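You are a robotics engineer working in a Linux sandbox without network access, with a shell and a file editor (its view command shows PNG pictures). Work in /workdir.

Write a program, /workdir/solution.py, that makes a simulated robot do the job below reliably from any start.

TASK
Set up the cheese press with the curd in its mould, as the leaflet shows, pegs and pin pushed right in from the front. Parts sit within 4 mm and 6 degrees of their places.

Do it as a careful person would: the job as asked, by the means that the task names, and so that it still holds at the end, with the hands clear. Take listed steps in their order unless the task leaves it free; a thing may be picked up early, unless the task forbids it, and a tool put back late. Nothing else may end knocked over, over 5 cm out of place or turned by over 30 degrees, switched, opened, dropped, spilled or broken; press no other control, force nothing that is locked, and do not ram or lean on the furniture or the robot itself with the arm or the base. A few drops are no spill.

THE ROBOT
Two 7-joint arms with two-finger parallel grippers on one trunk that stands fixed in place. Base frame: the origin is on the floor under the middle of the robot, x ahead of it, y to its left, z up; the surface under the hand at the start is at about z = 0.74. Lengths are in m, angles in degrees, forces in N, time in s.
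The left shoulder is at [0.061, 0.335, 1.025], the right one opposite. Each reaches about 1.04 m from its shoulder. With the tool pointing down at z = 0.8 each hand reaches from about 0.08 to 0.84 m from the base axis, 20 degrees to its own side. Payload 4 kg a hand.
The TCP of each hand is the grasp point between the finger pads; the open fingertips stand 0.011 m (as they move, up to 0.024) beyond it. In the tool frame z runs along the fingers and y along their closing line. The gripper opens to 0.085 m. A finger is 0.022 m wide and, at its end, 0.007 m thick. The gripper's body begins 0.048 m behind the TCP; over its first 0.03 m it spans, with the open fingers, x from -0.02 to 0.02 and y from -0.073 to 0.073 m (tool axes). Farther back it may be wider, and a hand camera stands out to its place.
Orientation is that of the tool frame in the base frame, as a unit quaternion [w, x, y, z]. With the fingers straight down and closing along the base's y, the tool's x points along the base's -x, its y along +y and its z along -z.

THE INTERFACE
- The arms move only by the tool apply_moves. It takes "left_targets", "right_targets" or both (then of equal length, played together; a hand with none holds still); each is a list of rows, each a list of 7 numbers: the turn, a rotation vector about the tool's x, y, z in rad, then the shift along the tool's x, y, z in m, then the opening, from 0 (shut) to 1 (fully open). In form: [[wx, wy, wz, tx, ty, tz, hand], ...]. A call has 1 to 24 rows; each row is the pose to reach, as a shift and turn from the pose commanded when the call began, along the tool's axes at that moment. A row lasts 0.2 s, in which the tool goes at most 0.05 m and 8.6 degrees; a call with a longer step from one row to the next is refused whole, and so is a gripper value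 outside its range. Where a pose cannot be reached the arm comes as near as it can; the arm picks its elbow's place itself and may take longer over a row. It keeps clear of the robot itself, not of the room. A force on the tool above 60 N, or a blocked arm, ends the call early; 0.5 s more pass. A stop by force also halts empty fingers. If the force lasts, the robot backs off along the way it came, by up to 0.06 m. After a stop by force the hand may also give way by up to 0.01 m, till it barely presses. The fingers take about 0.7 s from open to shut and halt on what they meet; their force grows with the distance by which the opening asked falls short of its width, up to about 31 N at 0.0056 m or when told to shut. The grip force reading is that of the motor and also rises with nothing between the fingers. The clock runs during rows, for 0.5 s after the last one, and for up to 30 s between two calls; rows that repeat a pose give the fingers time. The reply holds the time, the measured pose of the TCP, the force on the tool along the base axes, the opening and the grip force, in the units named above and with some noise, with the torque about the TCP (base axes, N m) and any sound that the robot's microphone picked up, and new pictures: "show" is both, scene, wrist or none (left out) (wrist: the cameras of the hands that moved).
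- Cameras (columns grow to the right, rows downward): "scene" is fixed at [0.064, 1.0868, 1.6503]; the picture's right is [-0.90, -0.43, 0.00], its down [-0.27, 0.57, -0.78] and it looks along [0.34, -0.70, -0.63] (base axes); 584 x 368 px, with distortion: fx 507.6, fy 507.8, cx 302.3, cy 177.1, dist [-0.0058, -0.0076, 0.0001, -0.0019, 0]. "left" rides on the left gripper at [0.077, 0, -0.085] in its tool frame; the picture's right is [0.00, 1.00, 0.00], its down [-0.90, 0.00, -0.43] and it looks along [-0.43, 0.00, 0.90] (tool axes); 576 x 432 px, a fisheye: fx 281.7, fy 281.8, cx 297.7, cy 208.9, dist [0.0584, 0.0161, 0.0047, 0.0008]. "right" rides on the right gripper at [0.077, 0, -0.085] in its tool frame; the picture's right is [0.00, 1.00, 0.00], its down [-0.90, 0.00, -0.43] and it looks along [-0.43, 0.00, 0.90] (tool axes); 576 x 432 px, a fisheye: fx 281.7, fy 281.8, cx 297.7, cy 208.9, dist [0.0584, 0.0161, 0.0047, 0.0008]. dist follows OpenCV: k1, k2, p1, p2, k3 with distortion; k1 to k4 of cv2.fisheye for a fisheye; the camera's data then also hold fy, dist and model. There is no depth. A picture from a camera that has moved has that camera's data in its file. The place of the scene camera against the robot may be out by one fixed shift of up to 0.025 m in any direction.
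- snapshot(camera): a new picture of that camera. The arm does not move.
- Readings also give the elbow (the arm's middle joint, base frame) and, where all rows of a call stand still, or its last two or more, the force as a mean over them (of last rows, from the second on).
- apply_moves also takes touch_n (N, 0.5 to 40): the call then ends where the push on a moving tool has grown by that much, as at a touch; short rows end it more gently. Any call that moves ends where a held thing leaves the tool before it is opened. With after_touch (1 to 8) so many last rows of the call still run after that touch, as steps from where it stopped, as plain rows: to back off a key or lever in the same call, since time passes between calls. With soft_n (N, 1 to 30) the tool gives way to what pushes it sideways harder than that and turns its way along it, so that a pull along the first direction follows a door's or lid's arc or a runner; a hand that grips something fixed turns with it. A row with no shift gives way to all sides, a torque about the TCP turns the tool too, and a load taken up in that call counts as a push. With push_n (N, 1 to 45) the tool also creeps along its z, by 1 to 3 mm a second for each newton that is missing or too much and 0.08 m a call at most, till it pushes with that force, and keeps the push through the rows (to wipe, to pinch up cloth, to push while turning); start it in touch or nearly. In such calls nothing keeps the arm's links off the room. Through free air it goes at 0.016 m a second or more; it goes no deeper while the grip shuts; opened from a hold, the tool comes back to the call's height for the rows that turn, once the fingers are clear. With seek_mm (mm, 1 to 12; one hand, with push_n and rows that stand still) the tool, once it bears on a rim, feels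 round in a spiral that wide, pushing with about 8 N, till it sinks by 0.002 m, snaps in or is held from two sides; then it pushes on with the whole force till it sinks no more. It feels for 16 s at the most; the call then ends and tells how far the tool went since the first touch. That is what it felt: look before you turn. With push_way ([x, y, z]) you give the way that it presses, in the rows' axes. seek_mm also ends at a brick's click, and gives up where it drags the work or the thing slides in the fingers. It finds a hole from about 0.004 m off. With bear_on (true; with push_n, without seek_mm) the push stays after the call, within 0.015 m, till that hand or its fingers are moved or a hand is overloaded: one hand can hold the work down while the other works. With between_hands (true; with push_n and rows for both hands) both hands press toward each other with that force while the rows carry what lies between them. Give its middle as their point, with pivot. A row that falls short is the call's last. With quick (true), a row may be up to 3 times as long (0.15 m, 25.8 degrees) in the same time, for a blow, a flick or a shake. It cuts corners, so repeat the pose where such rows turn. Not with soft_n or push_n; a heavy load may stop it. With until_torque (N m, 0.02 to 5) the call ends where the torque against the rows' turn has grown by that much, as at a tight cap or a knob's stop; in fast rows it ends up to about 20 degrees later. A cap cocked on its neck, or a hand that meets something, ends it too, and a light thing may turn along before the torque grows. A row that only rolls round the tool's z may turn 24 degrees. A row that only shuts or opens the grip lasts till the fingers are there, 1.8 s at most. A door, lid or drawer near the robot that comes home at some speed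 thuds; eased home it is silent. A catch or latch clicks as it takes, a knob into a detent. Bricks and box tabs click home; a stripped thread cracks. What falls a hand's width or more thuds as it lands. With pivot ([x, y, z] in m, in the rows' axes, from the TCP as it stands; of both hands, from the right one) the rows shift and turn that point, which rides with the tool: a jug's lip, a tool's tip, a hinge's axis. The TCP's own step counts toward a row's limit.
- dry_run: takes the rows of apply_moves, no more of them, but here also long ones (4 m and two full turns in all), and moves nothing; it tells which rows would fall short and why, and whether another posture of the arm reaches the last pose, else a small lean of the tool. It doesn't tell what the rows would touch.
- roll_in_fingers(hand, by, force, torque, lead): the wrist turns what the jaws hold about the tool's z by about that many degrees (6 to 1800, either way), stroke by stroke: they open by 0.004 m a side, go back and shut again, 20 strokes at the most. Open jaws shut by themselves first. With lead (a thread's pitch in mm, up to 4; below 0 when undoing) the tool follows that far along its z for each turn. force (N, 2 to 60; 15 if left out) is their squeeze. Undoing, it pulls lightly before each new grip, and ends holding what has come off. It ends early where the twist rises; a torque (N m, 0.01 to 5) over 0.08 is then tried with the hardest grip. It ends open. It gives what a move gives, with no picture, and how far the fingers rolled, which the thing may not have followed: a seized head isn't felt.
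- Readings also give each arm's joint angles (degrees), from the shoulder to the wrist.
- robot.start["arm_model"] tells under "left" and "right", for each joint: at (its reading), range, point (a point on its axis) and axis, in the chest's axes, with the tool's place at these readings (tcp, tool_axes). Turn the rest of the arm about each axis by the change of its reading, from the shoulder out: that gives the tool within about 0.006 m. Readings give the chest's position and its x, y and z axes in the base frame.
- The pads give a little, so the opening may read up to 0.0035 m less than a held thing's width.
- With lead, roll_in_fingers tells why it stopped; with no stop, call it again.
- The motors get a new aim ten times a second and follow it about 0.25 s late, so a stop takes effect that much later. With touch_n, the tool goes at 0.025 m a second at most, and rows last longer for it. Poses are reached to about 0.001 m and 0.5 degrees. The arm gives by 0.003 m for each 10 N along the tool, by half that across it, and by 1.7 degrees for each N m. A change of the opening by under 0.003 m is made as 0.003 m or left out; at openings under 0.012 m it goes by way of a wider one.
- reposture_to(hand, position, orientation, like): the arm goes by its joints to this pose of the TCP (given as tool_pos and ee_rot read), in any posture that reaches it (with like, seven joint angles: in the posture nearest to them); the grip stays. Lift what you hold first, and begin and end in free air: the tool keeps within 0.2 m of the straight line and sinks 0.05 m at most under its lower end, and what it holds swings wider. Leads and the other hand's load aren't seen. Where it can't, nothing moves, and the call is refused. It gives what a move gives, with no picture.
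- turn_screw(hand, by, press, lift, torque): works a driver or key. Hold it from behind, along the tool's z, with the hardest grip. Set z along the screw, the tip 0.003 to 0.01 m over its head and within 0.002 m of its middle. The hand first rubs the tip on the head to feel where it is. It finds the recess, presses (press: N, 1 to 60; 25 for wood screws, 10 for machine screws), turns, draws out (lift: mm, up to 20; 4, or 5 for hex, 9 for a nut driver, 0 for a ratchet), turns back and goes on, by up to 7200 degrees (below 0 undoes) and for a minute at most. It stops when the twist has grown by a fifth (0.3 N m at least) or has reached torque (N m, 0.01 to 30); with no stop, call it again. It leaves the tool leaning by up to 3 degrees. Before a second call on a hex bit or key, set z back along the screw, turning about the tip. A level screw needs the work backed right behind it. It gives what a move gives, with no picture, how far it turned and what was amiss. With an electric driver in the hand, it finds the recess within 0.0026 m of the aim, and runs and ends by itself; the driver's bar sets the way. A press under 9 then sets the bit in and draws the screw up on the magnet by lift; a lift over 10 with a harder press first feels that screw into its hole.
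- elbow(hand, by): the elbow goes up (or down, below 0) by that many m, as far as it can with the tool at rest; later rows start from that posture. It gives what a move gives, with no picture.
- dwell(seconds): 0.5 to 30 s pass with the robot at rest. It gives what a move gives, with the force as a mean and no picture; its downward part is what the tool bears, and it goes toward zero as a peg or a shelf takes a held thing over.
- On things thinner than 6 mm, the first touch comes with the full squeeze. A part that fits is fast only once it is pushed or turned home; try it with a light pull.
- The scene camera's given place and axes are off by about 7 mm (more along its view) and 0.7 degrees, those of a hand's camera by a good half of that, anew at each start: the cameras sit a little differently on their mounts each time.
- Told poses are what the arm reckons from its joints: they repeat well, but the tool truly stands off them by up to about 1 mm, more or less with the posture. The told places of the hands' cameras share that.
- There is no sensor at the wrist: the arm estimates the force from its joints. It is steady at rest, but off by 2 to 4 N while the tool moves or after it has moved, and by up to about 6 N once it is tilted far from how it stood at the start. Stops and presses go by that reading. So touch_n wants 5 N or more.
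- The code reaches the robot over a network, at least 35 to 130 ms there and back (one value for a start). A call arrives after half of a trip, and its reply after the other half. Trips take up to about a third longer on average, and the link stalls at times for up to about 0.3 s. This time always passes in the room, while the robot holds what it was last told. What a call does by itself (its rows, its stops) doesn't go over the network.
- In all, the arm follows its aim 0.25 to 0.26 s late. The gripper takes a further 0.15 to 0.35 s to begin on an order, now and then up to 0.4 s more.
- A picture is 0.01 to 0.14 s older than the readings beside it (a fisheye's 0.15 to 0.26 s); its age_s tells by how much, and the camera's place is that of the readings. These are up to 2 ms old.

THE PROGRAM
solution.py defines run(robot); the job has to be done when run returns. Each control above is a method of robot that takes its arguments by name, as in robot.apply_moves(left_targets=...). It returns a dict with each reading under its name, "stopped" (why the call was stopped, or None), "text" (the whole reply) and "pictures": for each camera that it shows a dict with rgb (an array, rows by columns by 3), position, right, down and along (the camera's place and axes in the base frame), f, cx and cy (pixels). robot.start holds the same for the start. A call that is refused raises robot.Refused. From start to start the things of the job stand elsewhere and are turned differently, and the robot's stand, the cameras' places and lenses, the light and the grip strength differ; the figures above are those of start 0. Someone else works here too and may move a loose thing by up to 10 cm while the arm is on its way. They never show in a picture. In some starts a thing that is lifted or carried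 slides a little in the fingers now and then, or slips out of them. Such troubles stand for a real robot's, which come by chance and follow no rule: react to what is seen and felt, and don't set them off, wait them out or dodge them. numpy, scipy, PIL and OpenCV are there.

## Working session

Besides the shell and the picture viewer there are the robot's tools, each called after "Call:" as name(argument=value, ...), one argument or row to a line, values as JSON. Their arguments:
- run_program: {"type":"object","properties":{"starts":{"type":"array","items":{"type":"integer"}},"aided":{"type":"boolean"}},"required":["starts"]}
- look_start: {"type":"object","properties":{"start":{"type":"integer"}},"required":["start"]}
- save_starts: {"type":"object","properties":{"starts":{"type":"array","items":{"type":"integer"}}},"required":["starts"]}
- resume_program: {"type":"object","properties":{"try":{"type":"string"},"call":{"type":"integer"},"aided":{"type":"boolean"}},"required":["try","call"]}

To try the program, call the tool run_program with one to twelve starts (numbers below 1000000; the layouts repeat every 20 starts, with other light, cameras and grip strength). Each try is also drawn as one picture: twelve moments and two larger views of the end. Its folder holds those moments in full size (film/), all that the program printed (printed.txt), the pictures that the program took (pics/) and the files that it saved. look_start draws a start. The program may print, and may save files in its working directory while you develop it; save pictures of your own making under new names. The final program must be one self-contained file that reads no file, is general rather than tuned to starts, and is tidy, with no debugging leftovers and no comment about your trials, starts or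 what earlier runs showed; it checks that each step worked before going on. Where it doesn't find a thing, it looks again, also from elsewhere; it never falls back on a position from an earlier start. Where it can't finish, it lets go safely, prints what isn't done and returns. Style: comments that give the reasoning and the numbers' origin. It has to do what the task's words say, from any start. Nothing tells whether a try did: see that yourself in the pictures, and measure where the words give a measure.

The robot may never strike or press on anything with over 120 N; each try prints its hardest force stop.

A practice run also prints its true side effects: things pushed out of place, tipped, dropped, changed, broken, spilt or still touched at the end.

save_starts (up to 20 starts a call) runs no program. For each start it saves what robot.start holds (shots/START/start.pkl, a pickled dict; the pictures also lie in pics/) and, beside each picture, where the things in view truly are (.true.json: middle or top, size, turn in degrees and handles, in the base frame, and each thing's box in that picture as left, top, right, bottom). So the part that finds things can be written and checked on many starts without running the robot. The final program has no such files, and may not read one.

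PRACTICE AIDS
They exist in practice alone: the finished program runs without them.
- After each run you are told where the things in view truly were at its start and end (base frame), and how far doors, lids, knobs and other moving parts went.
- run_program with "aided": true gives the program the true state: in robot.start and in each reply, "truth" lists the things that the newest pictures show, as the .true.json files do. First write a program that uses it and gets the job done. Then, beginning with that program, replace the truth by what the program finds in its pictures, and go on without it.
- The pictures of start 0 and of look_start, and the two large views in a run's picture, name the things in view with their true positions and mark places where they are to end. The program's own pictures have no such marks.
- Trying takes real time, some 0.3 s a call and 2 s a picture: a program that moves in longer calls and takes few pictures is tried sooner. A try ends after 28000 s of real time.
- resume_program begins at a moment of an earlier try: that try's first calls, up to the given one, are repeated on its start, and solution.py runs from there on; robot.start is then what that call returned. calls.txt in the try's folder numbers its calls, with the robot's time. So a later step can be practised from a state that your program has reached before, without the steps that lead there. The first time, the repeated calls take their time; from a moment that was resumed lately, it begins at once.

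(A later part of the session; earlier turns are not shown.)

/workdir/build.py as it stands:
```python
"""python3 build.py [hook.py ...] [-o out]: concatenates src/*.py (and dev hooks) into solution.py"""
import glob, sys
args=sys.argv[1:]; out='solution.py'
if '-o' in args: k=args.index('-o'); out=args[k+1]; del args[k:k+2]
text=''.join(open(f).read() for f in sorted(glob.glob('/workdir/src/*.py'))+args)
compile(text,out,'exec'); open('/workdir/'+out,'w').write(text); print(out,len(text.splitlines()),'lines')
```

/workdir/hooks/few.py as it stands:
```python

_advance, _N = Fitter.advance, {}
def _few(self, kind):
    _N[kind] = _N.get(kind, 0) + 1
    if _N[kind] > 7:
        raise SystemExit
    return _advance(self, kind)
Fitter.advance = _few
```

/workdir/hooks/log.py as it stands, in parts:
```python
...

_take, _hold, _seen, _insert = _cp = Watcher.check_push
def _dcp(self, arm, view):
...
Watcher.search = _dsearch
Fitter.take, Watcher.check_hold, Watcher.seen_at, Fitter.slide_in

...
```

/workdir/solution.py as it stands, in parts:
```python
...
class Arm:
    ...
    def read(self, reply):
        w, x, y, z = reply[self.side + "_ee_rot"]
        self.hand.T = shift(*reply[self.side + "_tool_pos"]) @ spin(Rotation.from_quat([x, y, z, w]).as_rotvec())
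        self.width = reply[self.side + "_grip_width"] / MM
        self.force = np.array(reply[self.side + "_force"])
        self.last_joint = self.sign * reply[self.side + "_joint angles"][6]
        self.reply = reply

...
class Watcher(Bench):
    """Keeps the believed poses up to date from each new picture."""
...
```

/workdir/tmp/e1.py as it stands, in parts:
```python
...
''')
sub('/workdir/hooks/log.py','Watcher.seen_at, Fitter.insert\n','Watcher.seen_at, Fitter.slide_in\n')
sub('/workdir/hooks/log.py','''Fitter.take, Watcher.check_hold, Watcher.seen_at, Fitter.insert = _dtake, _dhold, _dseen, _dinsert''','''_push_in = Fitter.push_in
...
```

```bash
cd /workdir; export OMP_NUM_THREADS=1 OPENBLAS_NUM_THREADS=1; python3 - <<'EOF'
s=open('/workdir/hooks/log.py').read()
a=s.index('_take, _hold, _seen, _insert = _cp'); b=s.index('Fitter.take, Watcher.check_hold,',a)
s=s[:a]+'_take, _hold, _seen, _insert = '+s[b:]
open('/workdir/hooks/log.py','w').write(s)
s=open('/workdir/build.py').read()
s=s.replace("compile(text,out,'exec');","exec(compile(text,out,'exec'),{'__name__':'check'});")
open('/workdir/build.py','w').write(s)
EOF
grep -n "_take, _hold\|_cp = \|_search = " hooks/log.py; python3 build.py hooks/log.py hooks/few.py; python3 -m pyflakes solution.py 2>&1 | head; cat mkresume.py
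```

```text
99:_take, _hold, _seen, _insert = Fitter.take, Watcher.check_hold, Watcher.seen_at, Fitter.slide_in
140:_cp = Watcher.check_push
146:_search = Watcher.search
solution.py 2052 lines
python3.13: No module named pyflakes
"""python3 mkresume.py RUN 'step name' [hook ...] : builds solution.py to go on from that step of a logged run"""
import sys,pickle,glob,zlib,base64,os
run=sorted(glob.glob(f'/workdir/runs/{sys.argv[1]}*'))[0]; D=pickle.load(open(run+'/log.pkl','rb'))
name=next(k for k in D['marks'] if k.startswith(sys.argv[2])); call,state=D['marks'][name]
first=dict(D['start'],pictures={s:dict(p,rgb=0) for s,p in D['start']['pictures'].items()})
open('/workdir/hooks/resume.py','w').write(f"\nRESUME = {base64.b64encode(zlib.compress(pickle.dumps((first,call,name,state)))).decode()!r}\n")
os.system('python3 build.py hooks/log.py hooks/resume.py '+' '.join(sys.argv[3:])); print(os.path.basename(run),'call',call)
```

Call:
run_program(
  starts=[50,51,52,53,54,55,56,57],
)

```text
start 50: the program ran to its end; ended at 815 s after 471 calls; force stops 0; side effects: kaas pin is still touched; picture: runs/045_start50/film.png
truly, at the start (base frame, m): cheese press frame middle [0.602, 0.17, 0.858], turned 172.0 degrees; whey cup middle [0.315, 0.303, 0.755], turned -98.0 degrees; drip pan middle [0.434, 0.515, 0.748], turned 70.0 degrees; cheese mould middle [0.579, 0.536, 0.765], turned 1.0 degrees; mould liner middle [0.628, 0.406, 0.769], turned -92.0 degrees; curd round middle [0.454, 0.362, 0.761], turned -102.0 degrees; mould follower middle [0.37, -0.392, 0.757], turned -141.0 degrees; guide bar middle [0.359, -0.177, 0.748], turned -56.0 degrees; locking peg middle [0.57, -0.137, 0.747], turned -92.0 degrees; locking peg middle [0.526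, -0.196, 0.747], turned -72.0 degrees; plunger middle [0.596, -0.231, 0.781], turned -89.0 degrees; press lever middle [0.331, 0.091, 0.772], turned -96.0 degrees; pivot pin middle [0.492, -0.278, 0.747], turned -82.0 degrees; large press weight middle [0.491, -0.058, 0.748], turned -147.0 degrees; small press weight middle [0.556, -0.403, 0.747], turned 150.0 degrees; curd saucer middle [0.454, 0.362, 0.744], turned -102.0 degrees
truly, at the end (base frame, m): cheese press frame middle [0.602, 0.17, 0.858], turned 172.0 degrees; whey cup middle [0.665, 0.222, 0.775], turned -46.0 degrees; drip pan middle [0.654, 0.145, 0.802], turned 172.0 degrees; cheese mould middle [0.653, 0.13, 0.823], turned 68.0 degrees; mould liner middle [0.654, 0.129, 0.831], turned -99.0 degrees; mould follower middle [0.655, 0.128, 0.857], turned -149.0 degrees; guide bar middle [0.653, 0.13, 0.908], turned -8.0 degrees; locking peg middle [0.579, 0.149, 0.92], turned 172.0 degrees; locking peg middle [0.728, 0.128, 0.92], turned 172.0 degrees; plunger middle [0.653, 0.129, 0.91], turned 71.0 degrees; press lever middle [0.588, 0.139, 0.981], turned 172.0 degrees; pivot pin middle [0.734, 0.185, 0.963], turned 172.0 degrees; large press weight middle [0.491, -0.058, 0.748], turned -147.0 degrees; small press weight middle [0.556, -0.403, 0.747], turned 150.0 degrees; curd saucer middle [0.454, 0.362, 0.744], turned -102.0 degrees

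[whey cup c30 L8] l1 in:-0.5 seen(-0.3 0.7 -0.2 -0.1 0.4 0)0.66/0.76 
[drip pan c52 L15] l1 in:-0.6 seen(0.2 -0.1 0.2 -0.3 -0.1 0.1)0.52/0.17 
[mould c76 L22] l0 in:0.4 seen(0.7 0.1 0.2 -0.2 0.3 0)0.67/0.16 
[liner c102 L29] l0 in:3.3 seen(-0.2 -0.3 -0.5 0.3 0.1 0)0.66/0.83 
[curd c125 L36] l0 in:47.2 seen(0 0 0 0 0 0)0.26/0.01 
[follower c148 L43] l3 in:0.2 seen(0.1 0.8 0.2 0 0.1 0)0.65/0.96 
[guide bar c171 L50] l0 in:0.2 seen-NOT(-0.5 -0.4 0.4 0.1 0.3 0)0.76/0.00 seen(-0.7 -0.6 -0.1 0 0.2 0)0.76/0.81 
[left peg c200 L59] l2 L62hold(0 0 0 0 0 0.1)0.42 L63hold(0 0.1 0 0.1 0 0.2)0.42 hold[ 96.3 -34.5]21deg F[ -6.2 -10.2  44.4] push:-1.3 frame(-0.2 0.1 0.2 0 0 -0.1) seen(2.1 0.3 -0.5 0 0 0)0.58/0.56 
[right peg c251 L67] l2 L70hold(-0.1 0 -0.1 0 0.1 0)0.34 L71hold(-0.2 0 -0.1 0 0.1 0.1)0.37 hold[143.1 -34.9]21deg F[-5.1 -9.5 44.8] push:-1.1 frame(-0.2 -0.2 0.1 0 0 -0.1) seen(2.8 0 -0.5 0 0.1 0)0.60/0.46 seen(0.8 0.3 0.1 0 0.4 -0.1)0.67/0.37 
[plunger c315 L77] l0 L81hold(0 0 0 0 0 0)0.43 in:0.5 seen(0.1 2.8 0.6 -2.8 0 0.3)0.63/0.71 r9 in:-0.7 seen(0 -0.3 -0.1 0.4 0 0)0.71/0.88 
[lever c363 L90] l0 in:0.7 seen(0.1 0.6 0 -0.4 0.1 -0.1)0.66/0.43 
[pivot pin c387 L97] l2 Trying again: the right hand doesn't bear on the press.
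L101hold(0 0 0 0 -0.1 -0.1)0.45 Trying again: the left arm has no clear way.
L102hold(0 0 0 0 -0.1 -0.1)0.45 Trying again: the left arm has no clear way.
L103hold(0 0 0 0 -0.1 -0.1)0.44 Trying again: the left arm has no clear way.
L104hold(0 0 0 0 -0.1 -0.1)0.45 Trying again: the left arm has no clear way.
L105hold(0 0 0 0 -0.1 -0.1)0.45 Trying again: the left arm has no clear way.
L106hold(0 0 0 0 -0.1 -0.1)0.42 Trying again: the left arm has no clear way.

[end call 471 1137s]

start 51: the program ran to its end; ended at 788 s after 510 calls; force stops 0; side effects: kaas plunger is still touched; picture: runs/045_start51/film.png
truly, at the start (base frame, m): 
truly, at the end (base frame, m): cheese press frame middle [0.511, 0.113, 0.858], turned -94.0 degrees; whey cup middle [0.455, 0.172, 0.775], turned -84.0 degrees; drip pan middle [0.533, 0.168, 0.802], turned -94.0 degrees; cheese mould middle [0.547, 0.166, 0.823], turned -142.0 degrees; guide bar middle [0.547, 0.167, 0.908], turned 86.0 degrees; plunger middle [0.36, -0.27, 0.798], turned -27.0 degrees; press lever middle [0.348, 0.038, 0.772], turned 99.0 degrees; pivot pin middle [0.494, -0.237, 0.747], turned -80.0 degrees; large press weight middle [0.479, -0.348, 0.748], turned -83.0 degrees; small press weight middle [0.628, -0.121, 0.747], turned 172.0 degrees

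[whey cup c30 L8] l0 L10hold(-0.3 0.1 -0.1 0.1 0.3 0)0.43 in:-0.2 seen(-0.2 0 -0.3 -0.1 0 0)0.70/0.50 
[drip pan c52 L15] l4 L18SLID(0 -0.2 0.9 -0.5 -0.1 0)0.50 in:-0.6 seen(-0.1 0.6 -0.8 0 0 0)0.62/0.47 l1 in:0.1 seen(-0.1 0.4 0.1 -0.2 -0.3 -0.1)0.57/0.36 
[mould c96 L28] l0 in:0.4 seen(-1.0 0.1 0.1 -0.5 0.2 0)0.71/0.16 
[liner c119 L35] l0 in:4.1 seen(-0.1 -0.4 -0.3 0.1 0.1 0)0.70/0.85 
[curd c142 L42] l0 in:47.4 seen(0 0 0 0 0 0)0.18/0.01 
[follower c167 L49] r2 L54hold(-0.2 0 -0.2 -0.1 0.2 0)0.44 in:-0.5 seen(0.5 -0.3 0.1 0.1 0.1 0)0.64/0.92 
[guide bar c192 L56] l1 in:-0.1 seen-NOT(-0.4 0.3 -0.1 0 0.3 0)0.75/0.00 seen(-0.7 0.5 0.2 -0.2 0 0.1)0.64/0.84 
[left peg c227 L65] l2 L67hold(-0.4 0 -0.3 0 0.2 0)0.42 L69hold(0.3 0 0.2 0 -0.1 0)0.32 L70hold(0.3 0 0.2 -0.1 -0.1 0)0.36 hold[ 90.3 -41.1]1deg F[-1.9 -4.1 45. ] push:-0.2 frame(-0.4 0.3 0.2 0 0 0) seen(-0.5 0.1 -0.3 0 0 0)0.68/0.67 
[right peg c278 L74] l2 L78hold(-0.2 0 -0.1 0.1 0.1 0.1)0.44 hold[142.  -35.5]20deg F[-1.8 -2.6 44.4] push:-0.6 frame(0 -0.1 -0.1 0 0 0) seen(0.1 -0.1 0.3 0 0.1 0.1)0.60/0.78 
[plunger c327 L82] l3 Trying again: the left arm has no clear way.
in:-1.3 seen(0.1 -3.4 -0.2 3.0 0 -0.3)0.68/0.80 l3 Trying again: the left arm has no clear way.
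in:-0.1 seen(0.1 0.6 0.8 -0.4 0 0)0.62/0.79 l3 Trying again: the left arm has no clear way.
in:-0.5 seen(0.1 1.0 0.4 0.4 0 0)0.64/0.80 l3 Trying again: the left arm has no clear way.
in:-0.5 seen(0.2 0.1 0.3 0 0 0)0.65/0.79 l3 Trying again: the left arm has no clear way.
in:-0.4 seen(0.1 -0.6 0.3 -0.4 0 0)0.63/0.80 l3 Trying again: the left arm has no clear way.
in:-0.3 seen(0.1 0.1 -0.2 0.2 0 0)0.66/0.81 l3 Trying again: the left arm has no clear way.

[end call 510 1087s]

start 52: the program ran to its end; ended at 997 s after 532 calls; force stops 0; side effects: none; picture: runs/045_start52/film.png
truly, at the start (base frame, m): cheese press frame middle [0.447, 0.005, 0.858], turned -90.0 degrees; whey cup middle [0.307, 0.186, 0.755], turned -2.0 degrees; drip pan middle [0.35, 0.475, 0.748], turned 92.0 degrees; cheese mould middle [0.499, 0.418, 0.765], turned 2.0 degrees; mould liner middle [0.704, 0.27, 0.769], turned 95.0 degrees; curd round middle [0.409, 0.282, 0.761], turned -93.0 degrees; mould follower middle [0.617, -0.088, 0.757], turned -135.0 degrees; guide bar middle [0.325, -0.306, 0.748], turned -109.0 degrees; locking peg middle [0.52, -0.245, 0.747], turned -73.0 degrees; locking peg middle [0.421, -0.289, 0.747], turned -94.0 degrees; plunger middle [0.493, -0.31, 0.781], turned -68.0 degrees; press lever middle [0.286, -0.023, 0.772], turned -90.0 degrees; pivot pin middle [0.429, -0.372, 0.747], turned -88.0 degrees; large press weight middle [0.634, -0.219, 0.748], turned -160.0 degrees; small press weight middle [0.515, -0.369, 0.747], turned -98.0 degrees; curd saucer middle [0.409, 0.282, 0.744], turned -93.0 degrees
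truly, at the end (base frame, m): cheese press frame middle [0.448, 0.005, 0.858], turned -90.0 degrees; whey cup middle [0.389, 0.06, 0.775], turned -2.0 degrees; drip pan middle [0.466, 0.06, 0.802], turned -89.0 degrees; cheese mould middle [0.481, 0.06, 0.823], turned 138.0 degrees; mould liner middle [0.481, 0.06, 0.831], turned 96.0 degrees; mould follower middle [0.482, 0.061, 0.857], turned -165.0 degrees; guide bar middle [0.481, 0.061, 0.908], turned 90.0 degrees; locking peg middle [0.472, 0.135, 0.92], turned -90.0 degrees; locking peg middle [0.472, -0.015, 0.92], turned -90.0 degrees; plunger middle [0.482, 0.061, 0.91], turned 88.0 degrees; press lever middle [0.481, -0.006, 0.981], turned -90.0 degrees; pivot pin middle [0.474, 0.135, 0.963], turned -90.0 degrees; large press weight middle [0.48, -0.136, 0.977], turned -71.0 degrees; small press weight middle [0.482, -0.136, 0.992], turned -99.0 degrees; curd saucer middle [0.409, 0.282, 0.744], turned -93.0 degrees

[whey cup c30 L8] r0 in:0.2 seen(-0.3 -0.2 0 0 0 0)0.73/0.58 
[drip pan c55 L15] l2 in:-0.0 seen(0.3 0 0.3 0.1 -0.4 0.7)0.63/0.39 
[mould c81 L22] l0 in:0.1 seen(0.6 -0.3 -0.1 0.2 0 0)0.68/0.14 
[liner c105 L29] l0 in:4.0 seen(-0.3 -0.5 -0.5 0.4 -0.2 0)0.65/0.84 
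[curd c129 L36] l0 in:48.0 seen(0 0 0 0 0 0)0.33/0.11 
[follower c153 L43] r0 in:-0.4 seen(0 0.4 -0.5 -0.1 0.2 0)0.72/0.97 
[guide bar c178 L50] r2 in:0.3 seen(0.3 -0.2 0.5 0.1 0.2 0)0.81/0.77 
[left peg c203 L57] r11 in:0.7 seen(-0.4 0.6 0.2 0 0 -0.5)0.71/0.68 l2 hold[ 89.5 -40.2]1deg F[-2.  -2.6 46.1] push:-2.6 frame(0.1 0.6 -0.1 0 0 -0.1) seen(2.1 0 -0.4 0 -0.1 0)0.64/0.52 
[right peg c283 L72] l2 L74SLID(0 0 -2.3 0 0 0)0.65 BACK2 hold[142.8 -36.1]20deg F[-1.3 -1.  45.6] push:-0.7 frame(-0.1 0.3 -0.2 0 0 0) seen(-2.8 0 0.5 0 0.2 0)0.63/0.59 seen(0.5 0.8 -0.4 0 -0.1 0)0.70/0.40 
[plunger c347 L83] l0 in:-0.2 seen(0.1 3.3 -0.7 -3.2 0 0.3)0.69/0.68 l8 in:-0.8 seen(-0.2 -0.4 -0.6 0 -0.3 0)0.62/0.81 
[lever c395 L96] r0 in:0.6 seen(0.1 0.4 0 0.3 0.4 -0.2)0.73/0.80 
[pivot pin c420 L103] l2 L107hold(-0.1 0 -0.1 0 0.1 0)0.30 hold[ 45.8 -54.6]37deg F[-1.3 -1.5 45.5] push:0.2 frame(-0.2 0.2 -0.2 0 0 0) seen(0.5 1.2 -1.3 0 -2.3 1.2)0.68/0.62 
[large weight c479 L112] r0 in:0.5 seen(0.3 -0.5 0.4 0.1 0.2 0)0.76/0.62 
[small weight c506 L119] r0 in:0.2 seen(-0.3 0.6 0.2 0 -0.3 0)0.68/0.69 The press is set up.

[end call 532 1473s]

start 53: the program ran to its end; ended at 1020 s after 560 calls; force stops 0; side effects: none; picture: runs/045_start53/film.png
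truly, at the start (base frame, m): cheese press frame middle [0.518, -0.05, 0.858], turned 175.0 degrees; whey cup middle [0.262, 0.204, 0.755], turned -172.0 degrees; drip pan middle [0.327, 0.352, 0.748], turned 57.0 degrees; cheese mould middle [0.632, 0.315, 0.765], turned -90.0 degrees; mould liner middle [0.526, 0.188, 0.769], turned -151.0 degrees; curd round middle [0.368, 0.155, 0.761], turned -60.0 degrees; mould follower middle [0.434, -0.553, 0.757], turned -29.0 degrees; guide bar middle [0.355, -0.412, 0.748], turned -92.0 degrees; locking peg middle [0.516, -0.328, 0.747], turned -64.0 degrees; locking peg middle [0.426, -0.312, 0.747], turned -64.0 degrees; plunger middle [0.528, -0.443, 0.781], turned -62.0 degrees; press lever middle [0.26, -0.184, 0.772], turned -97.0 degrees; pivot pin middle [0.446, -0.447, 0.747], turned -68.0 degrees; large press weight middle [0.393, -0.239, 0.748], turned 151.0 degrees; small press weight middle [0.512, -0.609, 0.747], turned -74.0 degrees; curd saucer middle [0.368, 0.155, 0.744], turned -60.0 degrees
truly, at the end (base frame, m): cheese press frame middle [0.518, -0.051, 0.858], turned 174.0 degrees; whey cup middle [0.579, 0.003, 0.775], turned -99.0 degrees; drip pan middle [0.572, -0.074, 0.802], turned 175.0 degrees; cheese mould middle [0.571, -0.091, 0.823], turned 114.0 degrees; mould liner middle [0.571, -0.091, 0.831], turned -145.0 degrees; mould follower middle [0.572, -0.091, 0.857], turned -19.0 degrees; guide bar middle [0.57, -0.089, 0.908], turned 174.0 degrees; locking peg middle [0.496, -0.073, 0.92], turned 174.0 degrees; locking peg middle [0.645, -0.088, 0.92], turned 175.0 degrees; plunger middle [0.57, -0.089, 0.91], turned 58.0 degrees; press lever middle [0.505, -0.081, 0.981], turned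 174.0 degrees; pivot pin middle [0.645, -0.09, 0.962], turned 174.0 degrees; large press weight middle [0.374, -0.067, 0.977], turned 130.0 degrees; small press weight middle [0.375, -0.067, 0.992], turned -66.0 degrees

[whey cup c30 L8] r0 in:-0.2 seen(-0.2 0.1 -0.3 0 0.1 0)0.72/0.71 
[drip pan c55 L15] l2 L18SLID(-0.4 -0.1 1.8 -0.3 0.1 0.2)0.63 in:-1.4 seen(-0.4 0 0.1 0.2 -0.1 0.3)0.65/0.48 
[mould c81 L22] l0 in:-0.0 seen(-0.3 -0.6 -0.1 0.3 0 0)0.67/0.13 
[liner c104 L29] r2 in:3.2 seen(-0.2 -0.4 0.2 0.1 -0.6 0)0.77/0.87 
[curd c131 L36] r0 L38SLID(0 0.1 2.6 0.2 -0.1 0)0.36 L39hold(0.1 0.2 0 0.4 -0.1 0)0.40 L40hold(0.1 0.2 0 0.3 -0.1 0)0.39 L41hold(0.1 0.2 0 0.3 -0.1 0)0.39 in:44.0 seen(0 0 0 0 0 0)0.34/0.04 
[follower c154 L43] r0 L45SLID(0.1 0 2.8 0.1 0 0)0.59 L46SLID(0.4 0 4.2 0 0 0)0.63 in:-0.1 seen(-0.1 0.1 -0.3 0.1 -0.3 0)0.75/0.93 
[guide bar c177 L50] r2 in:0.0 seen-NOT(-0.5 -0.5 0.2 0 -0.1 0)0.77/0.00 seen(-0.3 -0.5 0 0.3 -0.2 0)0.78/0.76 
[left peg c209 L59] r0 hold[ 90.5 -39.6]1deg F[-3.3  0.  46.3] push:-0.6 frame(-0.1 0.2 0.2 0 0 0) seen(0.7 -0.2 -0.3 0 -0.1 0)0.65/0.40 
[right peg c271 L68] r0 hold[143.5 -35.8]20deg F[-4.8  0.5 45.3] push:-1.6 frame(-0.3 0.4 0.1 0 0 0) seen(2.4 -0.5 -0.4 0 0 0)0.69/0.35 
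[plunger c335 L77] r3 L79SLID(9.4 0 8.4 0 -2.0 0)0.60 in:1.2 seen(0.1 0.1 -0.2 0.4 0 0)0.67/0.78 r11 in:-0.9 seen(0.2 -0.1 -0.3 0.1 0.3 0)0.62/0.92 
[lever c378 L90] l0 L95hold(0 0 0.3 0 0.1 0)0.43 in:0.8 seen(0.3 0.2 0.1 -0.2 0 0.1)0.62/0.38 
[pivot pin c406 L98] r0 BACK14 hold[ 44.8 -48.3]21deg F[-4.9 -1.6 44.6] push:22.6 frame(-0.4 0.1 0.4 0 0 0) seen(-23.9 -0.2 -0.8 0 0.2 0.5)0.66/0.69 seen(-22.6 0.3 -1.5 0 0.1 0.8)0.72/0.64 seen(-0.3 1.4 -0.8 0 3.6 -1.1)0.71/0.48 
[large weight c484 L111] l0 L114hold(-0.2 0 0 -0.1 0.2 0)0.42 L115hold(-0.2 0 0 -0.1 0.2 0)0.43 L116hold(-0.1 0 0 -0.1 0.1 0)0.37 in:0.5 seen(0.6 0.5 0.2 0.1 0.1 0)0.67/0.62 
[small weight c507 L118] r0 L120hold(-0.3 0 -0.3 0 0 0)0.44 Trying again: the right arm was stopped on its way: stopped in row 4 (right hand): the held thing left the tool; the commanded pose is now the measured one.
L121hold(0 0 0 0.1 0 0)0.06 Trying again: the small weight has slipped out of the fingers.
SEARCH@L122 found[ 512.7 -615.   746.8]tilt0 r0 in:1.2 seen(-0.5 -0.5 -0.6 0.2 -0.1 0)0.60/0.72 The press is set up.

[end call 560 1523s]

start 54: the program ran to its end; ended at 1091 s after 610 calls; force stops 0; side effects: none; picture: runs/045_start54/film.png
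truly, at the start (base frame, m): 
truly, at the end (base frame, m): cheese press frame middle [0.545, -0.011, 0.858], turned -93.0 degrees; whey cup middle [0.488, 0.047, 0.775], turned -121.0 degrees; drip pan middle [0.565, 0.043, 0.802], turned -93.0 degrees; cheese mould middle [0.58, 0.043, 0.823], turned 142.0 degrees; mould liner middle [0.581, 0.043, 0.831], turned 148.0 degrees; mould follower middle [0.582, 0.044, 0.857], turned 111.0 degrees; guide bar middle [0.58, 0.042, 0.908], turned -93.0 degrees; locking peg middle [0.575, 0.118, 0.92], turned -92.0 degrees; locking peg middle [0.568, -0.032, 0.92], turned -93.0 degrees; plunger middle [0.581, 0.043, 0.91], turned 112.0 degrees; press lever middle [0.577, -0.023, 0.981], turned -93.0 degrees; pivot pin middle [0.578, 0.118, 0.963], turned -93.0 degrees; large press weight middle [0.572, -0.153, 0.977], turned -177.0 degrees; small press weight middle [0.572, -0.153, 0.992], turned -114.0 degrees

[whey cup c30 L8] r0 in:0.1 seen(-0.2 -0.1 0 0.2 0.2 0)0.70/0.63 
[drip pan c55 L15] l1 in:-0.2 seen(0.4 -0.3 -0.2 -0.1 -0.2 -0.2)0.63/0.44 
[mould c80 L22] l0 in:0.5 seen(-0.4 -0.2 0.2 -0.3 0.1 0)0.78/0.19 
[liner c103 L29] l0 in:3.2 seen(0 -0.7 -0.2 0.2 0.2 0)0.73/0.83 
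[curd c126 L36] l0 in:47.4 seen(0 0 0 0 0 0)0.32/0.06 
[follower c152 L43] r0 in:-0.3 seen(0.1 -0.1 -0.4 0.1 -0.1 0)0.77/0.92 
[guide bar c177 L50] r2 L52hold(-0.1 0 -0.1 0 0.2 0.1)0.05 Trying again: the guide bar has slipped out of the fingers.
SEARCH@L53 found[ 384.  -462.4  747.8]tilt0 r2 in:0.0 seen(-0.6 0.4 0 -0.1 0.2 0.1)0.80/0.77 
[left peg c227 L64] l2 hold[ 90.8 -41.4]1deg F[-1.6 -1.5 44.3] push:1.0 frame(0.5 3.5 0.1 0 0 -1.3) seen(-0.1 -0.5 -0.3 0 -0.1 0)0.62/0.49 
[right peg c284 L73] l2 hold[143.6 -40.5]20deg F[-2.1  0.1 44.7] push:-1.1 frame(0.1 0.3 0 0 0 0) seen(1.7 -0.4 -0.3 0 0 0)0.62/0.78 
[plunger c342 L82] l3 Trying again: the left arm has no clear way.
Trying again: the left arm was stopped on its way: stopped in row 9 (left hand): the held thing left the tool; the commanded pose is now the measured one.
L86hold(0.1 0.1 0 -0.1 0.1 0.1)0.26 Trying again: the plunger has slipped out of the fingers.
SEARCH@L87 seen(4.2 -5.1 0.8 3.6 5.2 0)0.37/0.80 found[ 541.2 -288.6  781. ]tilt180 l0 in:-0.5 seen(0.4 -0.6 -0.4 0.5 0 -0.1)0.66/0.68 l8 in:-0.4 seen(-0.3 0.7 -0.5 0.1 -0.5 0)0.63/0.66 
[lever c427 L104] r0 in:0.4 seen(-0.5 -0.2 -0.1 -0.4 0.1 0.2)0.74/0.66 
[pivot pin c452 L111] l2 L114hold(0 -0.1 0 -0.3 0 -0.5)0.43 hold[ 45.1 -48.9]22deg F[-0.9 -2.7 44.8] push:1.0 frame(-0.4 0.5 0 0 0 -0.1) seen(0.6 0.4 -0.3 0 -5.0 -0.2)0.60/0.67 seen(0.1 0.5 -0.8 0 0.2 0)0.71/0.74 
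[large weight c537 L124] r1 in:0.7 seen(0.3 -0.3 0.2 0 0.1 0)0.67/0.57 
[small weight c563 L131] r0 L133hold(0 0 0 0 0 0)0.05 Trying again: the small weight has slipped out of the fingers.
SEARCH@L134 found[ 583.6 -407.4  746.7]tilt0 r0 in:0.5 seen(0.2 -0.8 0.4 0.1 -0.3 0)0.62/0.76 The press is set up.

[end call 610 1593s]

start 55: the program ran to its end; ended at 1012 s after 552 calls; force stops 0; side effects: none; picture: runs/045_start55/film.png
truly, at the start (base frame, m): cheese press frame middle [0.439, 0.007, 0.858], turned -89.0 degrees; whey cup middle [0.316, 0.254, 0.755], turned -35.0 degrees; drip pan middle [0.306, 0.496, 0.748], turned -155.0 degrees; cheese mould middle [0.542, 0.372, 0.765], turned -1.0 degrees; mould liner middle [0.74, 0.102, 0.769], turned -45.0 degrees; curd round middle [0.445, 0.5, 0.757], turned 157.0 degrees; mould follower middle [0.525, -0.215, 0.757], turned 37.0 degrees; guide bar middle [0.295, -0.391, 0.748], turned 113.0 degrees; locking peg middle [0.423, -0.203, 0.747], turned -83.0 degrees; locking peg middle [0.42, -0.249, 0.747], turned -95.0 degrees; plunger middle [0.545, -0.353, 0.781], turned -66.0 degrees; press lever middle [0.264, 0.021, 0.772], turned -96.0 degrees; pivot pin middle [0.431, -0.348, 0.747], turned -106.0 degrees; large press weight middle [0.338, -0.222, 0.748], turned 105.0 degrees; small press weight middle [0.607, -0.234, 0.747], turned 25.0 degrees; curd saucer middle [0.42, 0.255, 0.744], turned -90.0 degrees
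truly, at the end (base frame, m): cheese press frame middle [0.439, 0.007, 0.858], turned -89.0 degrees; whey cup middle [0.379, 0.062, 0.775], turned -35.0 degrees; drip pan middle [0.457, 0.062, 0.802], turned -89.0 degrees; cheese mould middle [0.472, 0.063, 0.823], turned 44.0 degrees; mould liner middle [0.472, 0.063, 0.831], turned 1.0 degrees; mould follower middle [0.473, 0.063, 0.857], turned 66.0 degrees; guide bar middle [0.472, 0.062, 0.908], turned 91.0 degrees; locking peg middle [0.463, -0.013, 0.92], turned -89.0 degrees; locking peg middle [0.462, 0.137, 0.92], turned -89.0 degrees; plunger middle [0.472, 0.062, 0.91], turned 49.0 degrees; press lever middle [0.471, -0.004, 0.981], turned -90.0 degrees; pivot pin middle [0.465, 0.137, 0.963], turned -90.0 degrees; large press weight middle [0.472, -0.134, 0.977], turned 60.0 degrees; small press weight middle [0.473, -0.134, 0.992], turned 116.0 degrees

[whey cup c30 L8] r0 in:0.1 seen(-0.2 -0.4 0.2 0.1 0.1 0)0.76/0.57 
[drip pan c55 L15] l4 L18SLID(0.3 -0.1 1.2 -0.3 -0.1 -0.1)0.56 in:-0.2 seen(0.1 0 -0.1 0 0 0.2)0.55/0.30 l1 in:-0.4 seen(-0.1 0.8 0.1 0.2 -0.2 -0.4)0.66/0.38 
[mould c102 L28] l0 in:0.0 seen(-0.3 0 0.1 -0.1 -0.1 0)0.71/0.18 
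[liner c125 L35] l1 in:4.3 seen(0.2 0.4 -0.5 0.1 0.2 0)0.63/0.84 
[curd c149 L42] l0 L44hold(0 -0.1 0 -0.2 0 0)0.08 Trying again: the curd has slipped out of the fingers.
SEARCH@L45 found[444.2 500.7 755.9]tilt0 l0 in:47.6 seen(0 0 0 0 0 0)0.21/0.06 
[follower c199 L56] r0 in:-0.3 seen(-0.4 0.5 0.1 0 0.1 0)0.67/0.91 
[guide bar c224 L63] r2 in:-0.2 seen(-0.3 -0.5 0.5 0.1 0 -0.1)0.79/0.25 
[left peg c248 L70] l2 hold[ 90.9 -39.7]1deg F[-2.  -2.9 46.2] push:-0.8 frame(-0.1 0.3 -0.1 0 0 -0.2) seen(0.1 0 0.5 0 0.2 0)0.63/0.56 
[right peg c307 L79] l2 hold[142.2 -36.7]20deg F[-0.3 -1.3 43.4] push:-0.5 frame(-0.2 0.3 -0.1 0 0 0) seen(-0.8 -0.3 0.2 0 0.2 0.1)0.70/0.70 
[plunger c355 L87] l0 in:-0.2 seen(0.1 -1.9 0.6 1.2 0 -0.1)0.68/0.67 l8 in:-1.2 seen(-0.3 -0.2 -0.7 -0.1 -0.4 0)0.64/0.80 
[lever c401 L100] r0 in:0.8 seen(0.1 -0.2 0.3 0.1 0.1 0.3)0.72/0.62 
[pivot pin c426 L107] l2 L112hold(-0.2 0 -0.2 0 0.1 0.1)0.44 hold[ 44.7 -54.8]37deg F[-0.2 -2.2 45. ] push:0.1 frame(0.2 0.2 -0.2 0 0 -0.1) seen(-3.3 0.4 -0.3 0 0.2 0)0.53/0.50 seen(0.2 0.6 -1.2 0 -0.1 0.3)0.72/0.63 
[large weight c502 L120] l2 in:0.9 seen(0.1 0.3 0.8 0 -0.1 0)0.70/0.41 
[small weight c525 L127] r0 in:0.7 seen(-0.1 0.5 0.3 -0.1 -0.3 0)0.61/0.69 The press is set up.

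[end call 552 1467s]

start 56: the program ran to its end; ended at 1086 s after 617 calls; force stops 0; side effects: none; picture: runs/045_start56/film.png
truly, at the start (base frame, m): cheese press frame middle [0.605, 0.058, 0.858], turned 11.0 degrees; whey cup middle [0.35, 0.121, 0.755], turned 44.0 degrees; drip pan middle [0.382, 0.401, 0.748], turned -16.0 degrees; cheese mould middle [0.602, 0.47, 0.765], turned -63.0 degrees; mould liner middle [0.632, 0.323, 0.769], turned -7.0 degrees; curd round middle [0.551, 0.37, 0.757], turned 1.0 degrees; mould follower middle [0.46, -0.16, 0.757], turned 100.0 degrees; guide bar middle [0.506, -0.47, 0.748], turned -62.0 degrees; locking peg middle [0.568, -0.138, 0.747], turned -69.0 degrees; locking peg middle [0.473, -0.3, 0.747], turned -108.0 degrees; plunger middle [0.61, -0.291, 0.781], turned -81.0 degrees; press lever middle [0.353, -0.099, 0.772], turned -77.0 degrees; pivot pin middle [0.395, -0.367, 0.747], turned -83.0 degrees; large press weight middle [0.385, -0.302, 0.748], turned 145.0 degrees; small press weight middle [0.639, -0.454, 0.747], turned -55.0 degrees; curd saucer middle [0.47, 0.255, 0.744], turned -90.0 degrees
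truly, at the end (base frame, m): cheese press frame middle [0.606, 0.058, 0.858], turned 12.0 degrees; whey cup middle [0.564, -0.012, 0.775], turned -20.0 degrees; drip pan middle [0.548, 0.064, 0.802], turned 12.0 degrees; cheese mould middle [0.547, 0.08, 0.823], turned -35.0 degrees; mould liner middle [0.546, 0.08, 0.831], turned -29.0 degrees; mould follower middle [0.545, 0.078, 0.857], turned 97.0 degrees; guide bar middle [0.544, 0.08, 0.908], turned 12.0 degrees; locking peg middle [0.62, 0.086, 0.92], turned 12.0 degrees; locking peg middle [0.473, 0.056, 0.92], turned 12.0 degrees; plunger middle [0.544, 0.08, 0.91], turned -87.0 degrees; press lever middle [0.609, 0.091, 0.981], turned 11.0 degrees; pivot pin middle [0.472, 0.059, 0.963], turned 11.0 degrees; large press weight middle [0.737, 0.116, 0.977], turned 175.0 degrees; small press weight middle [0.738, 0.117, 0.992], turned -58.0 degrees

[whey cup c30 L8] r0 in:-0.6 seen(-1.0 0 -0.3 -0.1 -0.1 0)0.73/0.71 
[drip pan c55 L15] l1 in:-0.3 seen(0.2 -0.3 0.1 -0.1 0.3 -0.1)0.70/0.25 
[mould c80 L22] l0 in:0.1 seen-NOT(-0.8 0.7 0.1 0.1 0.4 0)0.75/0.04 seen(-0.9 0.7 0 0.1 0.3 0)0.83/0.14 
[liner c111 L31] l0 in:4.0 seen(-0.1 0.4 -0.5 -0.2 0.1 0)0.72/0.86 
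[curd c134 L38] l0 L41SLID(0 -0.1 2.8 -0.1 0 0)0.47 in:44.7 seen(0 0 0 0 0 0)0.35/0.03 
[follower c157 L45] l0 in:-0.4 seen(0.6 1.9 -0.4 0.5 -0.3 0)0.75/0.96 
[guide bar c179 L52] r0 in:-0.4 seen-NOT(0.5 -0.4 0.2 0.1 0 0)0.75/0.00 seen(0.5 -0.4 0 0.3 0.3 -0.1)0.72/0.85 
[left peg c213 L61] l1 L64hold(-0.3 0 -0.2 -0.1 0.1 -0.2)0.44 hold[ 45.  -54.4]37deg F[-5.   2.7 45.5] push:-0.9 frame(0 -0.2 -0.1 0 0 0) seen(2.2 0.2 0.6 0 0.1 0)0.69/0.50 
[right peg c272 L70] l0 hold[-139.7  -48.1]20deg F[-4.5  2.8 45.6] push:-1.3 frame(-0.1 0.1 0.3 0 0 0) seen(2.1 -0.4 0.1 0 0.2 0.1)0.74/0.50 
[plunger c328 L79] r3 in:-0.7 seen(0.1 0.7 0.5 -0.8 0 0.1)0.65/0.71 r11 in-NOT:45.5 in-NOT:45.7 in-NOT:45.5 in-NOT:45.5 in-NOT:45.4 Trying again: the plunger doesn't go in.
L100hold(-0.2 0 -0.2 0 0.2 0)0.39 in:0.6 seen(-0.4 0.6 -0.8 -0.1 0 0)0.68/0.56 r11 in:-1.0 seen(-0.1 -0.3 -0.4 0.3 -0.1 0)0.60/0.87 
[lever c427 L110] r4 in:0.7 seen(0.2 -0.1 0.2 -0.1 0 -0.1)0.79/0.33 
[pivot pin c450 L117] r11 in:0.3 seen(-0.6 0.5 -0.1 0 0 -0.8)0.58/0.36 l0 hold[ 37.  -50.8]37deg F[-3.9  1.5 44.5] push:-0.3 frame(-0.1 0.2 0.8 0 0 0) seen(-0.3 0.8 -0.3 0 0 0)0.72/0.66 
[large weight c531 L132] l3 Trying again: the fingers didn't get round the large weight.
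l3 Trying again: the large weight is no longer where it was.
SEARCH@L135 found[ 458.5 -299.3  747.9]tilt0 l3 in:1.4 seen(-0.2 -0.8 0.5 0.2 0 0)0.79/0.50 
[small weight c584 L146] r3 in:1.7 seen(-0.6 -1.3 5.4 -4.2 4.3 0)0.79/0.91 seen(0 -0.4 0.7 0 0.1 0)0.62/0.96 The press is set up.

[end call 617 1628s]

start 57: the program ran to its end; ended at 854 s after 495 calls; force stops 0; side effects: kaas pin is still touched; picture: runs/045_start57/film.png
truly, at the start (base frame, m): 
truly, at the end (base frame, m): cheese press frame middle [0.459, 0.012, 0.858], turned -86.0 degrees; whey cup middle [0.396, 0.063, 0.775], turned 61.0 degrees; drip pan middle [0.474, 0.068, 0.802], turned -87.0 degrees; cheese mould middle [0.489, 0.069, 0.823], turned 157.0 degrees; mould liner middle [0.489, 0.068, 0.831], turned 142.0 degrees; mould follower middle [0.49, 0.069, 0.857], turned 115.0 degrees; guide bar middle [0.489, 0.069, 0.908], turned 94.0 degrees; locking peg middle [0.484, -0.007, 0.92], turned -84.0 degrees; plunger middle [0.489, 0.07, 0.91], turned 120.0 degrees; press lever middle [0.491, 0.003, 0.981], turned -87.0 degrees; pivot pin middle [0.421, 0.14, 0.962], turned -87.0 degrees; large press weight middle [0.306, -0.259, 0.748], turned -145.0 degrees; small press weight middle [0.257, -0.48, 0.747], turned 18.0 degrees; curd saucer middle [0.42, 0.255, 0.744], turned -90.0 degrees; leaflet middle [0.737, -0.238, 0.873], turned -95.0 degrees

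[whey cup c30 L8] r0 in:0.2 seen(0.4 -0.4 0.2 0.1 -0.1 0)0.72/0.57 
[drip pan c55 L15] l1 in:-0.4 seen(0.7 0.7 0.5 -0.1 -0.1 -0.1)0.69/0.40 
[mould c81 L22] l0 in:-0.0 seen(0.2 -0.2 -0.1 -0.1 0.2 0)0.69/0.11 
[liner c104 L29] l0 in:4.0 seen(-0.8 -0.4 -0.6 -0.1 -0.1 0)0.72/0.79 
[curd c128 L36] l0 in:48.0 seen(0 0 0 0 0 0)0.42/0.15 
[follower c151 L43] r0 in:-0.5 seen(-0.1 0.3 0.1 0.1 -0.1 0)0.72/0.93 
[guide bar c176 L50] r0 in:0.0 seen-NOT(0.3 0.3 0.4 0 0 0.3)0.80/0.00 seen(0.6 0.1 0.3 0.4 0.1 0.3)0.73/0.83 
[left peg c210 L59] l2 hold[ 90.3 -41.3]1deg F[-2.5 -2.1 44.5] push:-0.8 frame(0 0.8 0.1 0 0 0) seen(1.5 -0.2 -0.5 0 0 0)0.66/0.65 
[right peg c264 L68] l2 L70SLID(0 0 -1.5 0.1 0 -0.1)0.54 BACK2 hold[144.3 -40.5]20deg F[-3.1  0.8 44.8] push:-9.8 frame(-0.7 0.3 -0.3 0 0 0) seen(5.6 -0.9 -0.3 0 -0.1 0.3)0.60/0.65 seen(0.8 -1.0 0.4 0 -0.3 1.9)0.75/0.42 
[plunger c332 L79] l0 in:-0.4 seen(0.3 -3.4 -0.4 2.7 0 -0.3)0.66/0.67 r11 in:-0.6 seen(-0.2 0.1 -0.2 -0.2 -0.3 0)0.64/0.90 
[lever c383 L92] l0 in:0.4 seen(-0.3 -0.1 -0.1 0.3 0.3 -0.2)0.75/0.52 
[pivot pin c407 L99] r11 in:0.2 seen(0.4 -0.1 -0.1 0 0 0.5)0.50/0.39 l1 L107SLID(0 0 -1.2 0.1 0.1 0.2)0.57 Trying again: the right arm was stopped on its way: the arm fell short.
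Trying again: the left arm has no clear way.
Trying again: the left arm has no clear way.
Trying again: the left arm has no clear way.
Trying again: the left arm has no clear way.
Trying again: the left arm has no clear way.

[end call 495 1249s]
```

```bash
cd /workdir; cat > tr.py <<'EOF'
"""python3 tr.py RUN from to : compact trace"""
import sys,re,glob
f=sorted(glob.glob(f'/workdir/runs/{sys.argv[1]}*'))[0]
for l in open(f+'/trace.txt'):
    c=int(l.split()[0])
    if int(sys.argv[2])<=c<=int(sys.argv[3]) and ('look<' not in l or len(sys.argv)>4):
        l=re.sub(r"_afollow<|<_d\w+|, 'push_way': \[.*?\]|'|<__e\w+__",'',l.strip()); l=re.sub(r'\s+',' ',l); l=re.sub(r'\[ ','[',l)
        print(l[:230])
EOF
python3 tr.py 045_start50 394 440; echo; python3 tr.py 045_start57 440 465
```

```text
394 t=753 l move<take 12 [22.5 2.4 38.9] {touch_n: 7.0} pos [460.6 -280.8 767.8] F [-1.4, 0.1, 2.4] w 29.4 g 0.1
396 t=755 l move<take 1 [0.2 0. 0. ] pos [460.2 -280.9 768. ] F [-0.6, 0.5, 1.7] w 29.4 g 0.1
397 t=757 l set_fingers<grip<take 2 [0. 0. 0.] pos [460. -280.9 767.9] F [-0.6, 0.6, 1.6] w 14.1 g 21.6
398 t=759 l move<withdraw<take 8 [-22.4 -2.4 -38.9] pos [460.4 -281. 813.3] F [-0.6, 0.7, -1.0] w 14.1 g 21.4
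401 t=766 l travel<bring<put 22 [-208.7 137.4 -147.9] pos [546.9 -118.3 1037.1] F [-1.3, 0.5, 2.2] w 14.1 g 21.7
402 t=771 l travel<bring<put 22 [-272. -146.2 9.7] pos [692.2 154.5 1037.2] F [-1.0, 0.9, 1.0] w 14.1 g 21.1
403 t=773 l travel<bring<put 8 [87.9 -20.7 22.7] pos [737.5 216.7 984.7] F [-1.0, 0.9, 0.7] w 14.1 g 22.0
405 t=776 r set_fingers<press_held_down 2 [0. 0. 0.] pos [358.9 -519.4 1119.3] F [1.1, -0.8, 1.6] w 0.0 g 18.0
406 dry right hand would fall short: row 19, 20, 21 (row 19: the arm would meet the other arm; short by 0.019 m and 1.0 degrees; another posture of the arm reaches the last pose)
407 dry right hand would fall short: row 18, 19, 20, 21, 22, 23, 24 (row 18: the arm would meet the other arm; short by 0.019 m and 1.0 degrees; another posture of the arm reaches the last pose)
408 dry right hand would fall short: row 18, 19, 21, 22, 23, 24 (row 18: the arm would meet the other arm; short by 0.006 m and 0.0 degrees; another posture of the arm reaches the last pose)
410 t=784 r travel<press_held_down 22 [181. -745. 53.2] pos [541.7 224.9 1066.6] F [0.3, -0.1, 0.3] w 0.0 g 17.7
411 t=786 r travel<press_held_down 8 [-136. -25.2 210. ] pos [552.7 249.8 817.1] F [-0.5, -0.8, 0.5] w 0.0 g 17.3
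413 t=788 r move<press_held_down 8 [-17.2 0. 24.6] {touch_n: 7.0} pos [553.1 249.4 787. ] F [0.1, -0.6, -0.1] w 0.0 g 18.3
414 t=791 r press_held_down<put 8 [0. 0. 0.] {push_n: 45, bear_on: True} pos [552.9 249.8 786.7] F [-16.3, -19.7, 45.4] w 0.0 g 11.9
415 t=793 r press_held_down<put 8 [-3.2 5.1 -2.2] {push_n: 45, bear_on: True} pos [552.6 249.5 786.7] F [-7.9, -12.1, 45.3] w 0.0 g 12.3
416 t=796 r press_held_down<put 8 [-1.4 2.5 -1. ] {push_n: 45, bear_on: True} pos [552.6 249.5 786.8] F [-1.5, -1.9, 2.5] w 0.0 g 17.8 stopped in row 8 (right hand): the arm was blocked; the commanded pose is now the measured one
417 t=798 r move<press_held_down 10 [32.8 -1.2 -44.1] pos [553. 250.1 841.1] F [0.7, -0.5, -0.7] w 0.0 g 18.1
419 dry left hand would fall short: row 22, 23, 24 (row 22: the arm would meet the other arm; short by 0.022 m and 0.0 degrees; no clear posture reaches the last pose from here; it does with the tool turned by [0.0, 13.0, -7.0] de
420 dry left hand would fall short: row 23, 24 (row 23: the arm would meet the other arm; short by 0.05 m and 0.0 degrees; no clear posture reaches the last pose from here; it does with the tool turned by [0.0, 13.0, -7.0] degrees
421 dry left hand would fall short: row 23, 24 (row 23: the arm would meet the other arm; short by 0.05 m and 0.0 degrees; no clear posture reaches the last pose from here; it does with the tool turned by [0.0, 13.0, -7.0] degrees
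422 dry left hand would fall short: row 23, 24 (row 23: the arm would meet the other arm; short by 0.05 m and 0.0 degrees; no clear posture reaches the last pose from here; it does with the tool turned by [0.0, 13.0, -7.0] degrees
423 dry left hand would fall short: row 23, 24 (row 23: the arm would meet the other arm; short by 0.048 m and 0.0 degrees; no clear posture reaches the last pose from here; it does with the tool turned by [0.0, 13.0, -7.0] degree
424 dry left hand would fall short: row 23, 24 (row 23: the arm would meet the other arm; short by 0.013 m and 0.0 degrees; no clear posture reaches the last pose from here; it does with the tool turned by [0.0, 13.0, -7.0] degree
425 dry left hand would fall short: row 23, 24 (row 23: the arm would meet the other arm; short by 0.008 m and 0.0 degrees; no clear posture reaches the last pose from here; it does with the tool turned by [0.0, 13.0, -7.0] degree
426 dry left hand would fall short: row 23, 24 (row 23: the arm would meet the other arm; short by 0.013 m and 0.0 degrees; no clear posture reaches the last pose from here; it does with the tool turned by [0.0, 13.0, -7.0] degree
428 dry left hand would fall short: row 22, 23, 24 (row 22: the arm would meet the other arm; short by 0.022 m and 0.0 degrees; no clear posture reaches the last pose from here)
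429 dry left hand would fall short: row 23, 24 (row 23: the arm would meet the other arm; short by 0.05 m and 0.0 degrees; no clear posture reaches the last pose from here)
430 dry left hand would fall short: row 23, 24 (row 23: the arm would meet the other arm; short by 0.05 m and 0.0 degrees; no clear posture reaches the last pose from here)
431 dry left hand would fall short: row 23, 24 (row 23: the arm would meet the other arm; short by 0.05 m and 0.0 degrees; no clear posture reaches the last pose from here)
432 dry left hand would fall short: row 23, 24 (row 23: the arm would meet the other arm; short by 0.048 m and 0.0 degrees; no clear posture reaches the last pose from here)
433 dry left hand would fall short: row 23, 24 (row 23: the arm would meet the other arm; short by 0.013 m and 0.0 degrees; no clear posture reaches the last pose from here)
434 dry left hand would fall short: row 23, 24 (row 23: the arm would meet the other arm; short by 0.008 m and 0.0 degrees; no clear posture reaches the last pose from here)
435 dry left hand would fall short: row 23, 24 (row 23: the arm would meet the other arm; short by 0.013 m and 0.0 degrees; no clear posture reaches the last pose from here)
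437 dry left hand would fall short: row 22, 23, 24 (row 22: the arm would meet the other arm; short by 0.022 m and 0.0 degrees; no clear posture reaches the last pose from here)
438 dry left hand would fall short: row 23, 24 (row 23: the arm would meet the other arm; short by 0.05 m and 0.0 degrees; no clear posture reaches the last pose from here)
439 dry left hand would fall short: row 23, 24 (row 23: the arm would meet the other arm; short by 0.05 m and 0.0 degrees; no clear posture reaches the last pose from here)
440 dry left hand would fall short: row 23, 24 (row 23: the arm would meet the other arm; short by 0.05 m and 0.0 degrees; no clear posture reaches the last pose from here)

440 t=799 l move<take 1 [-0.1 -0.8 0.3] pos [422.3 -241.6 768.1] F [2.1, 0.8, -1.0] w 30.4 g 0.1
441 t=801 l set_fingers<grip<take 2 [0. 0. 0.] pos [422.3 -241.5 767.9] F [1.9, 0.8, -1.1] w 14.0 g 43.5
442 t=803 l move<withdraw<take 8 [-11.6 0. -43.5] pos [422.3 -241.6 813.4] F [1.8, 0.5, -1.4] w 14.0 g 43.3
445 t=809 l travel<bring<put 21 [-10.1 379.3 -172.6] pos [391.6 138.9 982.3] F [1.0, 0.2, -1.7] w 14.0 g 42.3
447 t=812 r set_fingers<press_held_down 2 [0. 0. 0.] pos [359.8 -521. 1119. ] F [0.0, 0.8, -0.5] w 0.0 g 34.5
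449 t=820 r travel<press_held_down 22 [47.9 -369. 252.5] pos [408.1 -151. 867.1] F [0.3, 0.1, 0.3] w 0.0 g 34.3
450 t=822 r travel<press_held_down 6 [64.4 47.1 41.4] pos [414. -108.5 838.9] F [-0.8, -0.1, -0.1] w 0.0 g 35.0
452 dry left hand would fall short: row 18, 19, 20, 21, 22, 23, 24 (row 18: the arm would meet the other arm; short by 0.046 m and 0.0 degrees; no clear posture reaches the last pose from here; it does with the tool turned by [0.0
453 dry left hand would fall short: row 19, 20, 21, 22, 23, 24 (row 19: the arm would meet the other arm; short by 0.073 m and 0.0 degrees; no clear posture reaches the last pose from here; it does with the tool turned by [0.0, -1
454 dry left hand would fall short: row 17, 18, 19, 20, 21, 22, 23, 24 (row 17: the arm would meet the other arm; short by 0.031 m and 0.0 degrees; no clear posture reaches the last pose from here; it does with the tool turned by 
455 dry left hand would fall short: row 19, 20, 21, 22, 23, 24 (row 19: the arm would meet the other arm; short by 0.036 m and 0.0 degrees; no clear posture reaches the last pose from here; it does with the tool turned by [0.0, -1
456 dry left hand would fall short: row 18, 19, 20, 21, 22, 23, 24 (row 18: the arm would meet the other arm; short by 0.014 m and 0.0 degrees; no clear posture reaches the last pose from here; it does with the tool turned by [0.0
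457 dry left hand would fall short: row 16, 17, 18, 19, 20, 21, 22, 23, 24 (row 16: the arm would meet the other arm; short by 0.042 m and 0.0 degrees; no clear posture reaches the last pose from here; it does with the tool turned
458 dry left hand would fall short: row 17, 18, 19, 20, 21, 22, 23, 24 (row 17: the arm would meet the other arm; short by 0.036 m and 0.0 degrees; no clear posture reaches the last pose from here; it does with the tool turned by 
459 dry left hand would fall short: row 18, 19, 20, 21, 22, 23, 24 (row 18: the arm would meet the other arm; short by 0.03 m and 0.0 degrees; no clear posture reaches the last pose from here; it does with the tool turned by [0.0,
461 dry left hand would fall short: row 18, 19, 20, 21, 22, 23, 24 (row 18: the arm would meet the other arm; short by 0.046 m and 0.0 degrees; no clear posture reaches the last pose from here; it does with the tool turned by [0.0
462 dry left hand would fall short: row 19, 20, 21, 22, 23, 24 (row 19: the arm would meet the other arm; short by 0.073 m and 0.0 degrees; no clear posture reaches the last pose from here; it does with the tool turned by [0.0, -1
463 dry left hand would fall short: row 17, 18, 19, 20, 21, 22, 23, 24 (row 17: the arm would meet the other arm; short by 0.031 m and 0.0 degrees; no clear posture reaches the last pose from here; it does with the tool turned by 
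464 dry left hand would fall short: row 19, 20, 21, 22, 23, 24 (row 19: the arm would meet the other arm; short by 0.036 m and 0.0 degrees; no clear posture reaches the last pose from here; it does with the tool turned by [0.0, -1
465 dry left hand would fall short: row 18, 19, 20, 21, 22, 23, 24 (row 18: the arm would meet the other arm; short by 0.014 m and 0.0 degrees; no clear posture reaches the last pose from here; it does with the tool turned by [0.0
```

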